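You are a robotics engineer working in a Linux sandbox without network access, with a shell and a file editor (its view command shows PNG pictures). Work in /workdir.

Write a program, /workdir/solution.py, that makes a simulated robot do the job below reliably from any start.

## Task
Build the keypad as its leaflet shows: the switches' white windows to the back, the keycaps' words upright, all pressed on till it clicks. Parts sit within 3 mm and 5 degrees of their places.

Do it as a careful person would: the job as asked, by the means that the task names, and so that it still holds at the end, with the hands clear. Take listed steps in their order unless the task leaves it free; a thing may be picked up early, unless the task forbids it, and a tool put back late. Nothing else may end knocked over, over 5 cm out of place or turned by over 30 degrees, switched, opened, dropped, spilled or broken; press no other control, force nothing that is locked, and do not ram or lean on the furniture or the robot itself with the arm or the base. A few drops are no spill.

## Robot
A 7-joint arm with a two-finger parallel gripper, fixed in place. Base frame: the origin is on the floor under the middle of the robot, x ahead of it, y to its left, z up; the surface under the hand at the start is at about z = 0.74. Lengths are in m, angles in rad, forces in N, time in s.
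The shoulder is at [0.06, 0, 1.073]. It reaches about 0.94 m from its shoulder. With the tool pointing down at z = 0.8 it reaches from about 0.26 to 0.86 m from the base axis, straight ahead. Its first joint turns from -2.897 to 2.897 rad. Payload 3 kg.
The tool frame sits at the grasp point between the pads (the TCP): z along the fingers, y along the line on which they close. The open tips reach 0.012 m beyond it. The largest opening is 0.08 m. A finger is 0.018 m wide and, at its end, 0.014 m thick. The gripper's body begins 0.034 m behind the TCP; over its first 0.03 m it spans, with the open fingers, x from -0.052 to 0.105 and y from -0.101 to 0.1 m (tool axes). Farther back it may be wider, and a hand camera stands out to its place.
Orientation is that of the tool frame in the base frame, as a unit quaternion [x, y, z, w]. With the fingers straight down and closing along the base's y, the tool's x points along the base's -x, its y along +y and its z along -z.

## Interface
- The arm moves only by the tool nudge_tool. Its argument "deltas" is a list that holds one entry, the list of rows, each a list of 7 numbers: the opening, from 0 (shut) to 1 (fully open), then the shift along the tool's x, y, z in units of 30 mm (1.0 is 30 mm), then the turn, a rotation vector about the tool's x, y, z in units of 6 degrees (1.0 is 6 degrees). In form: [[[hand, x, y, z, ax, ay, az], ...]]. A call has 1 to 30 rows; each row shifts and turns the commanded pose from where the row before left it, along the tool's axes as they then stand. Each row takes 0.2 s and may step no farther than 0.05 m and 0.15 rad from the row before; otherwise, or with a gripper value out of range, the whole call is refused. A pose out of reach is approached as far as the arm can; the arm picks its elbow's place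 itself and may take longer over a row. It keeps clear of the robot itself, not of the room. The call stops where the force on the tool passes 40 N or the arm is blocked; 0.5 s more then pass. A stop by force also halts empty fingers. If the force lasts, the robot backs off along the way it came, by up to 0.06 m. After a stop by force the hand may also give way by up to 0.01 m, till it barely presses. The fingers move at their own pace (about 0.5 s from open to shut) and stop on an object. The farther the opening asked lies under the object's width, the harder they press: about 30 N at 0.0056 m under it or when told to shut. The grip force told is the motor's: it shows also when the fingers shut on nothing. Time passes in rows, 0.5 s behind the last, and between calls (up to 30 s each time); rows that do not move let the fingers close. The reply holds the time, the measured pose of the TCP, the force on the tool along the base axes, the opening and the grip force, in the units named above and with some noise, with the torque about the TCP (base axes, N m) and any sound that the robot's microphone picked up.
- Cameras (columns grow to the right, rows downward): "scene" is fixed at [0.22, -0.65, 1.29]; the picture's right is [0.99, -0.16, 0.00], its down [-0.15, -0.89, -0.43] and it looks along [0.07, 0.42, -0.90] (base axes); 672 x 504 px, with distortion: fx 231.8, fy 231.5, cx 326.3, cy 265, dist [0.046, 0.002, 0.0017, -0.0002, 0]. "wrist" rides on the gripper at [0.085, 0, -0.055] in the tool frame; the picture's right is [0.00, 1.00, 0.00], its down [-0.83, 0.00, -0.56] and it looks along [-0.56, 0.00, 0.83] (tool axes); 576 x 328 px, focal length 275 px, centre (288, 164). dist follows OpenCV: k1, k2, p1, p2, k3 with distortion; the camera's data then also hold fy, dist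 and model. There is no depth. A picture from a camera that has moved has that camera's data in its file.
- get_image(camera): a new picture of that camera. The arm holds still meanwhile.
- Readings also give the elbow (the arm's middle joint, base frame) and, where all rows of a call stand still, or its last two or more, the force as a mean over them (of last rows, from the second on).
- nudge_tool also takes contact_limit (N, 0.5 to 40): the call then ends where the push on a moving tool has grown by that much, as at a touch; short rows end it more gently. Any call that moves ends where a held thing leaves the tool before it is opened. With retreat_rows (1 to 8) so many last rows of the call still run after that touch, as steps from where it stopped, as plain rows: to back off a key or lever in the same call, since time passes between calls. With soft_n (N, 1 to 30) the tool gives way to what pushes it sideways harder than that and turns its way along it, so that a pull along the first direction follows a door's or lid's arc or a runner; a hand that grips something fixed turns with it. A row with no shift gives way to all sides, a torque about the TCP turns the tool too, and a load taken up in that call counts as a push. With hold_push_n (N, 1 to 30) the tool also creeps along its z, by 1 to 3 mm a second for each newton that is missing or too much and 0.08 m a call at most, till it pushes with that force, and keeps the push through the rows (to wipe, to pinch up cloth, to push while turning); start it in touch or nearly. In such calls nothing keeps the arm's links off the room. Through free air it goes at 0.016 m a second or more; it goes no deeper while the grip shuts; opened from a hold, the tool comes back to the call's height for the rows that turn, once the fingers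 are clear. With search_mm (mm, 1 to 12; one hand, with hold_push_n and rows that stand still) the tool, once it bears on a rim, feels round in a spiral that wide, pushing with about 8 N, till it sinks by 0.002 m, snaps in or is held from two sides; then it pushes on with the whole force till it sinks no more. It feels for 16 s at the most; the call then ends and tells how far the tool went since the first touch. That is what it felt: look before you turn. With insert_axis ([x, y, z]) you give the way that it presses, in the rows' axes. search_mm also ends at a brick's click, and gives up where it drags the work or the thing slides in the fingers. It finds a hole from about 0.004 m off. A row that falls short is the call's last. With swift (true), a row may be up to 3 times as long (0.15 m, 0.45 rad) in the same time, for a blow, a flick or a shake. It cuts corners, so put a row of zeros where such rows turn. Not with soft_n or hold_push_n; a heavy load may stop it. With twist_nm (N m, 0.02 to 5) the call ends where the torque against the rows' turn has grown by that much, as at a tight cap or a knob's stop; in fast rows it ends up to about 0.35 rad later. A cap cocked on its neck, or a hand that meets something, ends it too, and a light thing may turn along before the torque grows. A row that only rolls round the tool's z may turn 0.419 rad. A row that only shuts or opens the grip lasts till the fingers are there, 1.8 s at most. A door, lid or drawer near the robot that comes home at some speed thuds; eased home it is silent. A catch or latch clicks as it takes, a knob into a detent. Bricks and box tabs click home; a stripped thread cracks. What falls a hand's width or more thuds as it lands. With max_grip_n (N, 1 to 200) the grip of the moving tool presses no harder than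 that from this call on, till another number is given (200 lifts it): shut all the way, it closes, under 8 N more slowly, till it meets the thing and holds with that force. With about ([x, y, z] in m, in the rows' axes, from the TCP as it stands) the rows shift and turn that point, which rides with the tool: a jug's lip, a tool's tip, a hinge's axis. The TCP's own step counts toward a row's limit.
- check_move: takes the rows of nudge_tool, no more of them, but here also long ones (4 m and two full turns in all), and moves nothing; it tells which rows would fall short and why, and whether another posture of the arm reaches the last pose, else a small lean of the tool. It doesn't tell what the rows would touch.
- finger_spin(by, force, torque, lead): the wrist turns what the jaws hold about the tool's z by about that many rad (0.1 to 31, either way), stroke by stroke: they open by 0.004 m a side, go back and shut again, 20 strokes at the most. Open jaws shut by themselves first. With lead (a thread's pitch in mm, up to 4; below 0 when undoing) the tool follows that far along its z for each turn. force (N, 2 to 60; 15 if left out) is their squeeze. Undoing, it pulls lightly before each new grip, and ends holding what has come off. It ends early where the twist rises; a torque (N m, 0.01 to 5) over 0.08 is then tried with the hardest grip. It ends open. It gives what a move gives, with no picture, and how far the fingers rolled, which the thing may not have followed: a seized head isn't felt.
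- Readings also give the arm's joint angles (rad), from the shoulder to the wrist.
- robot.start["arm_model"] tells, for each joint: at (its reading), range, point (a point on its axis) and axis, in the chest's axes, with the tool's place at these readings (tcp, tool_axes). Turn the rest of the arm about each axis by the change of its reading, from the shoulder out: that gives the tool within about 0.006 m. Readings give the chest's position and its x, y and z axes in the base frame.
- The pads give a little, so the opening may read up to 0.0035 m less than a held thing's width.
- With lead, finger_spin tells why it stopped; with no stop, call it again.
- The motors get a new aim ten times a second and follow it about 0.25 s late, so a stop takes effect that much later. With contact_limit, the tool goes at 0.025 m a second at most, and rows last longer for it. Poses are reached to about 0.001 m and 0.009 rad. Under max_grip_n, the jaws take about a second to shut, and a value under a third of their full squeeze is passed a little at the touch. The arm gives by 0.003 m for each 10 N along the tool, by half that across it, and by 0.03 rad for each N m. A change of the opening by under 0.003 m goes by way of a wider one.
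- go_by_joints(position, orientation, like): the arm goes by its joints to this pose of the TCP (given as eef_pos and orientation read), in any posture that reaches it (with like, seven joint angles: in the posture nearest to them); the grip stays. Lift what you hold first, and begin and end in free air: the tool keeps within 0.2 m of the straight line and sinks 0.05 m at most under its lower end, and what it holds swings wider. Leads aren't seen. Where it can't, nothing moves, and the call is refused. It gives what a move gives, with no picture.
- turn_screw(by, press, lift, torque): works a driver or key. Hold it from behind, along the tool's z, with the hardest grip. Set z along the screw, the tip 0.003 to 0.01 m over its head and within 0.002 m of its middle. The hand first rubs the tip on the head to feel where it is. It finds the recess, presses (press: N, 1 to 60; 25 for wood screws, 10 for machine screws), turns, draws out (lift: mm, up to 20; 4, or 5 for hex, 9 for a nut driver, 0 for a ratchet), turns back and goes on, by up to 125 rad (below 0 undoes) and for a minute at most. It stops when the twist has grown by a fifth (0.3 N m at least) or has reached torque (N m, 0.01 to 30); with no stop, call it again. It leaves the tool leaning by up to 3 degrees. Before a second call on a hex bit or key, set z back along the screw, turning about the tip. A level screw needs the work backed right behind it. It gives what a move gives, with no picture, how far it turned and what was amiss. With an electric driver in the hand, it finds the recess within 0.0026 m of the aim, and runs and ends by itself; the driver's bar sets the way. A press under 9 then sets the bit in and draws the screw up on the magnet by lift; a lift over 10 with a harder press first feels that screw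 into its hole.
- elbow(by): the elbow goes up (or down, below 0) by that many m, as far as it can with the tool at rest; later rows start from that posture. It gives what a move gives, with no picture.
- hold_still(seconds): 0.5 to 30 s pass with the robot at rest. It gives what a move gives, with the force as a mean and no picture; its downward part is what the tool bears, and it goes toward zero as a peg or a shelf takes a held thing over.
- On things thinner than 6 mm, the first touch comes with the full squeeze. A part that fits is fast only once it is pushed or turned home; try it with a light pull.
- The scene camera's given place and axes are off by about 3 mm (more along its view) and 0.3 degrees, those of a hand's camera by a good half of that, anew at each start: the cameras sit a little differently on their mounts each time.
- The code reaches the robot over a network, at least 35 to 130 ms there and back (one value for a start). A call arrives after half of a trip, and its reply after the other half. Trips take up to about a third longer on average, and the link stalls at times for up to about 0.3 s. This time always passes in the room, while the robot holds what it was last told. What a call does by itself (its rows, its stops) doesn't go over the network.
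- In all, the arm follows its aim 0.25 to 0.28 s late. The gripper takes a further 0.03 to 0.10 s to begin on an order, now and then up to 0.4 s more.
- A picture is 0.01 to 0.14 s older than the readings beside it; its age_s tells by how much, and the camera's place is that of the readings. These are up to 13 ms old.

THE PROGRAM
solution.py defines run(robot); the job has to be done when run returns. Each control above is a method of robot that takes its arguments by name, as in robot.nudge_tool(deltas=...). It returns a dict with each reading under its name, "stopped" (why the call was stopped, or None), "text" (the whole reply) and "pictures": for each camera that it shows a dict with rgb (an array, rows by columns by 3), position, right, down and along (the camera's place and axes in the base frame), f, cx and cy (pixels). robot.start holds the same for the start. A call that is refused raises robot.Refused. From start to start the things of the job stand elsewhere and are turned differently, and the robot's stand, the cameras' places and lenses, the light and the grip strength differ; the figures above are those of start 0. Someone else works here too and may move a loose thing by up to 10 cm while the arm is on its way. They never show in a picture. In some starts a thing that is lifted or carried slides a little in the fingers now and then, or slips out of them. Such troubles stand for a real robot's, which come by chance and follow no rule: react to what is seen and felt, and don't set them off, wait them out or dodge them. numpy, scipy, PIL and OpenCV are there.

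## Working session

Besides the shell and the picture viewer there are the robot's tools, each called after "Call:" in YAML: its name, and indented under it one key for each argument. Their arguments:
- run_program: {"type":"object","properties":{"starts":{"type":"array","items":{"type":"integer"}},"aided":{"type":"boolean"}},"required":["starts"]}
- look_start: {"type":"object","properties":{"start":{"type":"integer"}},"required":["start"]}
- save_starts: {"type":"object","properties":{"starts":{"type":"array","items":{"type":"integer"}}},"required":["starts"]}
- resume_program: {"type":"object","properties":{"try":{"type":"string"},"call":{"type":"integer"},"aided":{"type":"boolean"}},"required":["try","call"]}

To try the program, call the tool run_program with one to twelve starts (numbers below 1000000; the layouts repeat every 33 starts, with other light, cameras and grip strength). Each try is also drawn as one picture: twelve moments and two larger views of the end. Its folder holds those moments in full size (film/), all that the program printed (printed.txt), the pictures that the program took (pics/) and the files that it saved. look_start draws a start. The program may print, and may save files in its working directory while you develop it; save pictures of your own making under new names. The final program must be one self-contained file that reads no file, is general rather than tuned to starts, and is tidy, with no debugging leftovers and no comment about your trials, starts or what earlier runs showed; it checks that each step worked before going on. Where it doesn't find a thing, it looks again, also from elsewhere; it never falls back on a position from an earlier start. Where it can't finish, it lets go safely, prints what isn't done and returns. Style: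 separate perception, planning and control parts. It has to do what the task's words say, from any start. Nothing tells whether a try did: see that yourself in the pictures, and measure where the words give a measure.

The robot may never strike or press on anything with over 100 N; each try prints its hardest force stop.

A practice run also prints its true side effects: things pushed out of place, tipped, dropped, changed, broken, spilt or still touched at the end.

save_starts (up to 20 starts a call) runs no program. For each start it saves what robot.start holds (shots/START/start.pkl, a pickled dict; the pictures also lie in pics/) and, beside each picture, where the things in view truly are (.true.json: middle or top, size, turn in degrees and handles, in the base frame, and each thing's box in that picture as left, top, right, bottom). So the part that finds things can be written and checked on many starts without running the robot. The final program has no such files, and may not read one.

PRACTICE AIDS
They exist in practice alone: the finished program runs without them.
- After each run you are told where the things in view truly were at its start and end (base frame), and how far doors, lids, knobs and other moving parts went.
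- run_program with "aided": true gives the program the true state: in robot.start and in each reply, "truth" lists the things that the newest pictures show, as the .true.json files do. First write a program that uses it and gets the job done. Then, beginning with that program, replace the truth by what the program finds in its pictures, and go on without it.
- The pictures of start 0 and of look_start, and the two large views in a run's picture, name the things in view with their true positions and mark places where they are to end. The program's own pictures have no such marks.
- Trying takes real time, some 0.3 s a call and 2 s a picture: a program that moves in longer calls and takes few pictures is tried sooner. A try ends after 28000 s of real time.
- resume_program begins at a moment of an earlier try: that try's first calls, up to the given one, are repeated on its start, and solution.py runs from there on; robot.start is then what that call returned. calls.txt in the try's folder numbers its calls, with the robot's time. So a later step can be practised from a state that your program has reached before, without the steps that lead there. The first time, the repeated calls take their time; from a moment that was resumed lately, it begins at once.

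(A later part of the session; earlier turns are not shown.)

View /tmp/a.png

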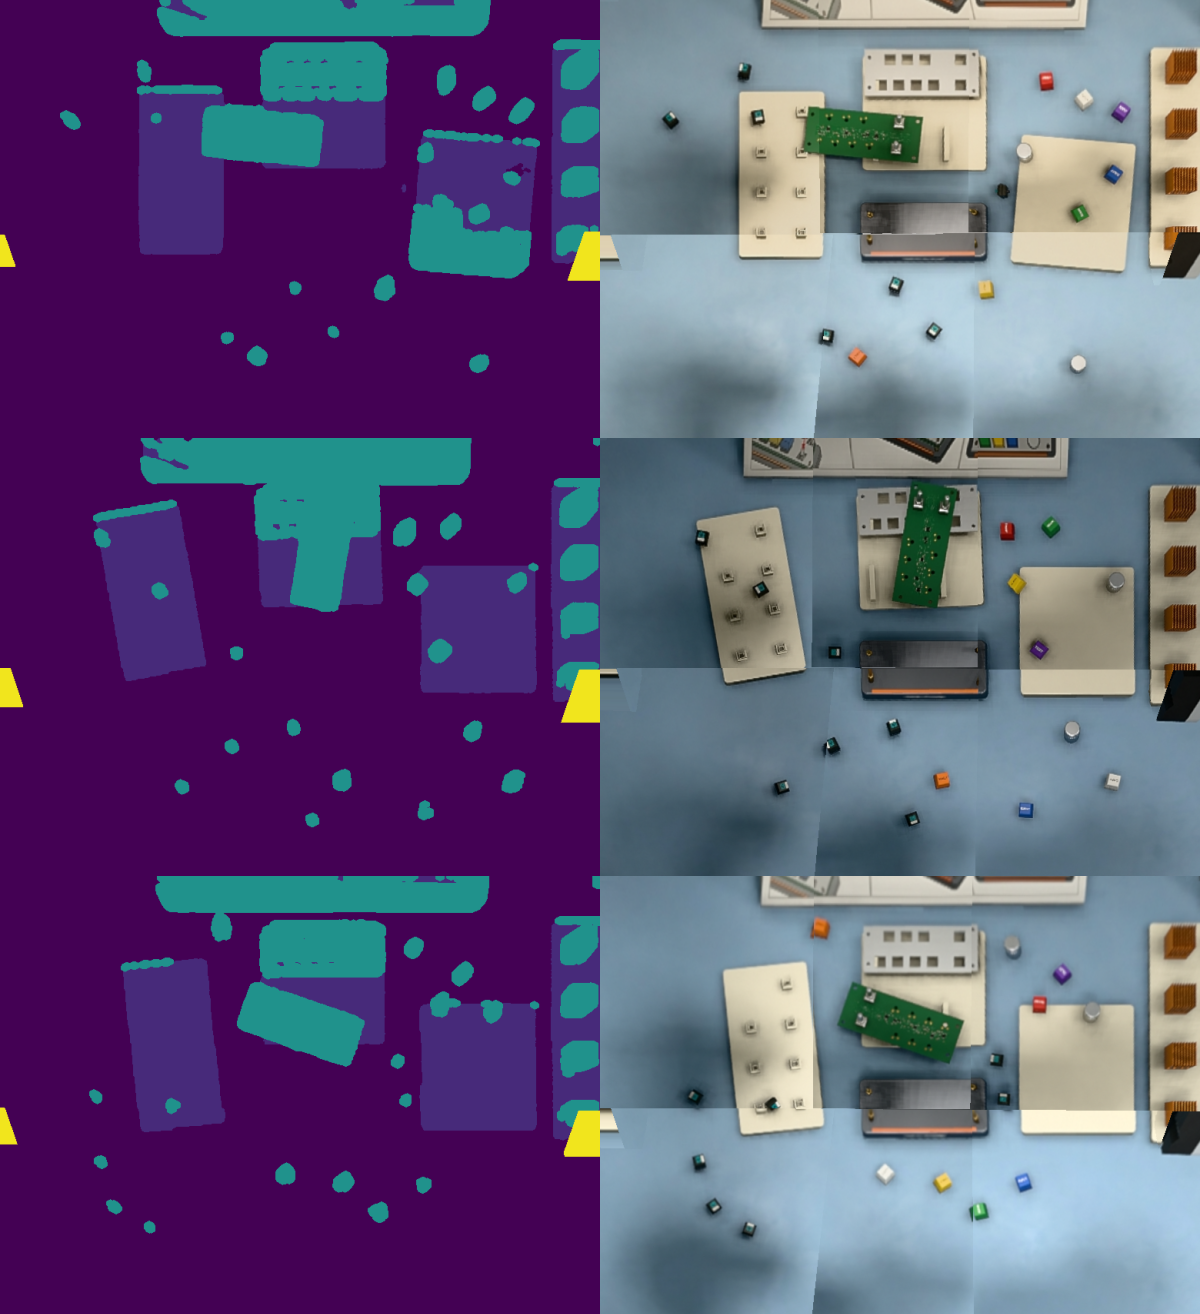

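```bash
cd /workdir && cat dev/build.sh && sh dev/build.sh && wc -l solution.py src/* && python -c "import ast;ast.parse(open('solution.py').read())" && ls runs 2>/dev/null | tail -3; ls | head -50
```

```text
cd /workdir; cat src/*.py > solution.py; [ "$1" = final ] || cat dev/trace.py >> solution.py
python -m py_compile solution.py && rm -rf __pycache__ && wc -l solution.py
1963 solution.py
  1963 solution.py
    21 src/00_head.py
   173 src/10_geom.py
   173 src/20_product.py
   222 src/30_see.py
    49 src/31_find.py
   252 src/32_parts.py
    93 src/40_kin.py
   254 src/41_plan.py
    51 src/42_place.py
   126 src/50_arm.py
   201 src/55_scout.py
   264 src/60_job.py
  3842 total
036_start84
037_start79
038_start79
bak
dev
pics
runs
shots
solution.py
src
start0
```

```bash
cd /workdir && cat src/60_job.py
```

```text
@dataclass
class Held:
    kind: Kind
    hold: Hold
    grip: np.ndarray                  # the tool in the hold's frame

    @property
    def part(self):
        """The part's pose in the tool's frame."""
        return inverse(self.hold.frame @ self.grip)

    @property
    def corners(self):
        return apply(self.part, self.kind.shape.corners)


class Fitter:
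    """Picks parts up, sets them down and presses them home."""

    PUSH, ROOM = 6.0, 6 * MM

    def __init__(self, arm, scout):
        self.arm, self.scout, self.kinematics = arm, scout, arm.kinematics
        self.held = None
        self.failed_grasps = []
        self.retake = False               # whether the part in the next seat has to come out again

    @property
    def place(self):
        return self.scout.place

    def carry(self, target):
        self.arm.travel(self.place.airspace(), target, self.held.corners)
        self.check_grip()

    def check_grip(self):
        hold = self.held.hold
        least, most = -2 if 4 * MM < hold.length < 20 * MM else -3.2, 0.8 if len(hold.tips) else 3
        if not least * MM < self.arm.width - hold.width < most * MM:
            raise Mishap(f"the fingers do not hold the {self.held.kind.name} as they should")

    def pick(self, sighting, grasp):
        arm, kind, pose = self.arm, sighting.kind, sighting.fit.pose
        up = unit(Z - grasp.tool[:3, 1] * grasp.tool[2, 1])
        arm.open_to(grasp.opening)
        arm.travel(self.place.airspace(), shifted(grasp.tool, 28 * MM * up))
        view = arm.picture()
        again = fit_shape(kind.shape, pose, [view], (3, 2, 1.5), np.repeat([0.5 * MM, 0.02], 3))
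        if again.score + share_shown(kind, again.pose, [view]) / 2 < 0.4 or np.linalg.norm(again.pose[:3, 3] - pose[:3, 3]) > 2.5 * MM:
            raise Mishap(f"the {kind.name} is no longer as it was seen")
        freedom = LEVEL if tilt_of(pose) < 0.01 * DEG else RIGID
        pose, seen = fit_shape(kind.shape, pose, [*sighting.views, view], (2, 1.5), freedom).pose, pose
        tool = pose @ inverse(seen) @ grasp.tool
        self.failed_grasps.append(tool)
        arm.through([shifted(tool, 20 * MM * up)], rest=1)
        if not arm.feel_to(tool, 3) and np.linalg.norm(arm.pose[:3, 3] - tool[:3, 3]) > 1 * MM:
            raise Mishap(f"the fingers met something beside the {kind.name}")
        arm.settle(tool, 0.5 * MM, 3)
        arm.set_opening(0, max_grip_n=20 if kind.small else 30)
        off = (inverse(pose @ grasp.hold.frame) @ arm.pose)[:3, 3] - (inverse(pose @ grasp.hold.frame) @ tool)[:3, 3]
        self.held = Held(kind, grasp.hold, shifted(grasp.grip, off * (1, 0, 1)))
        self.check_grip()
        arm.move_by(25 * MM * up, 6 * MM)
        self.check_grip()
        self.failed_grasps.clear()

    def let_go(self):
        self.arm.set_opening(self.arm.width + self.ROOM)
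        self.held = None
        self.arm.move_by(25 * MM * Z, 6 * MM)

    def set_down(self, prise=False):
        """Lays the held part on free bench; a board can then be prised off a plate in which its socket has caught."""
        arm, held = self.arm, self.held
        tool = plan_set_down(self.kinematics, self.place.obstacles(), held.kind, held.hold, held.grip, prise)
        if tool is None:
            raise Mishap(f"there is no free place for the {held.kind.name}")
        arm.travel(self.place.airspace(), shifted(tool, 12 * MM * Z), held.corners)
        spare = apply(tool, hand_points(held.hold.width))[:, 2].min() - BENCH - 0.8 * MM
        arm.feel_to(shifted(tool, (2 * MM if prise else -min(spare, 3 * MM)) * Z), 2)
        if prise:
            levers = [arm.aim @ prising(held.hold, held.grip, share) for share in np.linspace(0, 1, 9)]
            arm.through(levers + [shifted(pose, 6 * MM * Z) for pose in levers[::-1]], swing=0.04)
        self.scout.expect(held.kind, (arm.pose @ held.part)[:3, 3])
        self.let_go()

    def drag(self, sighting):
        arm, kind, pose = self.arm, sighting.kind, sighting.fit.pose
        way = plan_drag(self.kinematics, self.place.obstacles(LOW_CLUTTER), kind, pose)
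        if way is None:
            raise Mishap(f"the fingers cannot get at the {kind.name}")
        start, end = way
        arm.open_to(0)
        arm.travel(self.place.airspace(), shifted(start, 10 * MM * Z))
        arm.feel_to(shifted(start, -3 * MM * Z), 2)
        arm.move_by(end[:3, 3] - start[:3, 3], 2 * MM, hold_push_n=3 if kind.small else 6)
        arm.move_by(25 * MM * Z, 6 * MM)
        self.scout.expect(kind, pose[:3, 3] + end[:3, 3] - start[:3, 3])
        self.failed_grasps.clear()

    def regard_held(self, view):
        """Brings the grip up to date; returns whether the part still sits fit for mounting."""
        held = self.held
        freedom = np.array([1, 1e-3, 1e-5, 1e-3, 1e-3, 1e-3] if held.kind.small else [1, 3e-4, 1, 0.01, 1, 2e-3])
        frame = view.tool @ inverse(held.grip)
        fit = fit_shape(held.kind.shape, frame, [view], (4, 3, 2, 1.5), freedom)
        if held.kind.small:
            slip = step_between(frame, fit.pose)[0]
            held.grip = shifted(held.grip, -slip / 2 * X)         # one view cannot tell a slip along the pads from one down them
            return fit.score > 0.25 and abs(slip) < 3 * MM
        held.grip = inverse(fit.pose) @ view.tool
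        return fit.score > 0.4

    def insert(self, step):
        """Takes the held part to its seat and puts it in; returns False if it has to be taken anew."""
        arm, place, held, kind = self.arm, self.place, self.held, step.kind
        seated = place.seat(step) @ held.grip
        self.carry(plan_last_look(place.keypad, seated, kind.small))
        view = arm.picture()
        if not self.scout.follow_keypad([view], place.done, 0 if kind.small else 2.5 * MM, [(kind.shape, view.tool @ held.part)]):
            raise Mishap("the keypad is no longer where it was")
        if not self.regard_held(view):
            return False
        seated = place.seat(step) @ held.grip
        self.carry(shifted(seated, (kind.entry + 7 * MM) * Z))
        for height, within in ((4.5 * MM, 1 * MM), (1.5 * MM, 0.6 * MM)):
            hover = shifted(seated, (kind.entry + height) * Z)
            arm.through([hover], 2 * MM, rest=2)
            arm.settle(hover, within, 3)
        arm.steps([STILL] * 3)
        arm.sounds, unloaded = "", arm.force
        entered = lambda: arm.clicked or arm.pose[2, 3] - seated[2, 3] < max(kind.entry - 2.2 * MM, 1 * MM)
        self.creep(seated, unloaded, 3.0, entered)
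        if not entered():
            arm.steps([STILL] * 3, hold_push_n=self.PUSH, search_mm=3)
        if not entered():
            arm.move_by(20 * MM * Z)
            return False
        self.creep(seated, unloaded, self.PUSH, lambda: arm.clicked)
        self.let_go()
        return True

    def creep(self, seated, unloaded, push, done):
        """Lowers the held part in small steps, giving way to side forces, till it bears with a push or is done."""
        arm = self.arm
        for _ in range(25):
            left, force = arm.pose[2, 3] - seated[2, 3], arm.force - unloaded
            across = np.hypot(*force[:2])
            if done() or force[2] > push + min(0.7 * across, push) or left < -2.5 * MM:
                return
            sideways = force * (1, 1, 0) * 0.15 * MM * ramp(across, 0.7, 1.5)
            down = np.clip((push + 1 - force[2]) * 0.25 * MM, 0.4 * MM, 1.5 * MM if left > 3 * MM else 0.8 * MM)
            arm.move_by(sideways - down * Z, rest=2)

    def press(self, step):
        """Presses on a part in its seat with the shut fingertips."""
        arm, seat = self.arm, self.place.seat(step)
        tools = np.array([seat @ pose_of(step.kind.crown + TIP * Z, tool_down(facing)) for facing in (0, np.pi)])
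        tool = tools[self.kinematics.solve(tools)[1].argmax()]
        arm.open_to(0)
        arm.travel(self.place.airspace(), shifted(tool, 12 * MM * Z))
        arm.feel_to(shifted(tool, -3 * MM * Z), 2)
        arm.steps([STILL] * 8, hold_push_n=1.5 * self.PUSH)
        arm.move_by(25 * MM * Z, 6 * MM)

    def secure(self, step):
        """Makes sure that the part just put in is home, and presses it if it has not clicked or stands proud."""
        count = self.place.done + 1
        rise = self.scout.inspect([step], count)[0]
        if rise < 6 * MM and (rise > SEAT_PLAY or not self.arm.clicked and step.kind is not BOARD_KIND):
            self.press(step)
            rise = self.scout.inspect([step], count)[0]
            self.retake = rise > SEAT_PLAY
        if rise > (3 * MM if self.arm.clicked else SEAT_PLAY):
            raise Mishap(f"the {step.kind.name} does not show in its seat")
        self.retake = False
        self.scout.note_progress()

    def choose_grasp(self, step, pose):
        grasps = (plan_grasp(self.kinematics, self.place.obstacles(clutter), step.kind, pose, self.place.seat(step), self.failed_grasps)
                  for clutter in (CLUTTER_HEIGHT, LOW_CLUTTER))
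        return next(filter(None, grasps), None)

    def mount(self, step):
        """Finds a part, takes it anew till it is held the right way, and puts it in its seat."""
        retake, self.retake = self.retake, False
        if not retake and self.scout.shows_in_seat(step):
            self.arm.sounds, self.retake = "", True
            return self.secure(step)
        for _ in range(8):
            sighting = self.scout.find(step.kind)
            grasp = self.choose_grasp(step, sighting.fit.pose)
            if grasp is None:
                self.drag(sighting)
                continue
            self.pick(sighting, grasp)
            caught = step.kind is BOARD_KIND and self.arm.weigh() > BOARD_WEIGHT + PLATE_WEIGHT / 2
            if grasp.mounts and not caught and self.insert(step):
                return self.secure(step)
            self.set_down(prise=caught)
        raise Mishap(f"the {step.kind.name} does not come to lie right")

    def finish(self):
        """Checks the keycaps and knobs once more, and presses those that stand proud."""
        topmost = [step for step in STEPS if step.kind.word or step.kind is KNOB_KIND]
        amiss = [(step, rise) for step, rise in zip(topmost, self.scout.inspect(topmost, len(STEPS))) if rise > 3 * MM]
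        for step, rise in amiss:
            if rise < 6 * MM:
                self.press(step)
        if amiss:
            raise Mishap("not seen in place: " + ", ".join(step.name for step, _ in amiss))

    def empty_hand(self):
        """Gets the hand empty and clear after a mishap."""
        arm = self.arm
        arm.steps([STILL] * 4)
        if self.held and arm.width > 3 * MM and arm.pose[2, 3] > BENCH + 0.04:
            with suppress(Mishap):
                return self.set_down()
            if arm.width > 3 * MM:
                arm.feel_to(shifted(arm.pose, (BENCH + TIP - arm.pose[2, 3]) * Z), 2)
        if self.held:
            self.let_go()
        else:
            arm.move_by(25 * MM * Z, 6 * MM)


# ======================================================================================
# The job
# ======================================================================================

def attempt(action, fitter, tries):
    """Does something, with a fresh look round after each mishap; returns whether it came off."""
    for again in range(tries):
        try:
            if again and fitter.scout.tidy:
                fitter.scout.survey()
            action()
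            return True
        except Mishap as mishap:
            print(f"Trouble: {mishap}.")
            with suppress(Mishap):
                fitter.empty_hand()
    return False


def assemble(fitter):
    """Goes through the steps; returns the names of what is not done."""
    if not attempt(fitter.scout.get_bearings, fitter, 4):
        return [step.name for step in STEPS]
    for index, step in enumerate(STEPS):
        if not attempt(partial(fitter.mount, step), fitter, 10):
            return [step.name for step in STEPS[index:]]
    return [] if attempt(fitter.finish, fitter, 2) else ["the last check"]


def run(robot):
    arm = Arm(robot)
    left = assemble(Fitter(arm, Scout(arm)))
    with suppress(Mishap):
        arm.move_by(0.06 * Z, 0.03)
    print("Not done: " + ", ".join(left) if left else "The keypad is built.")
```

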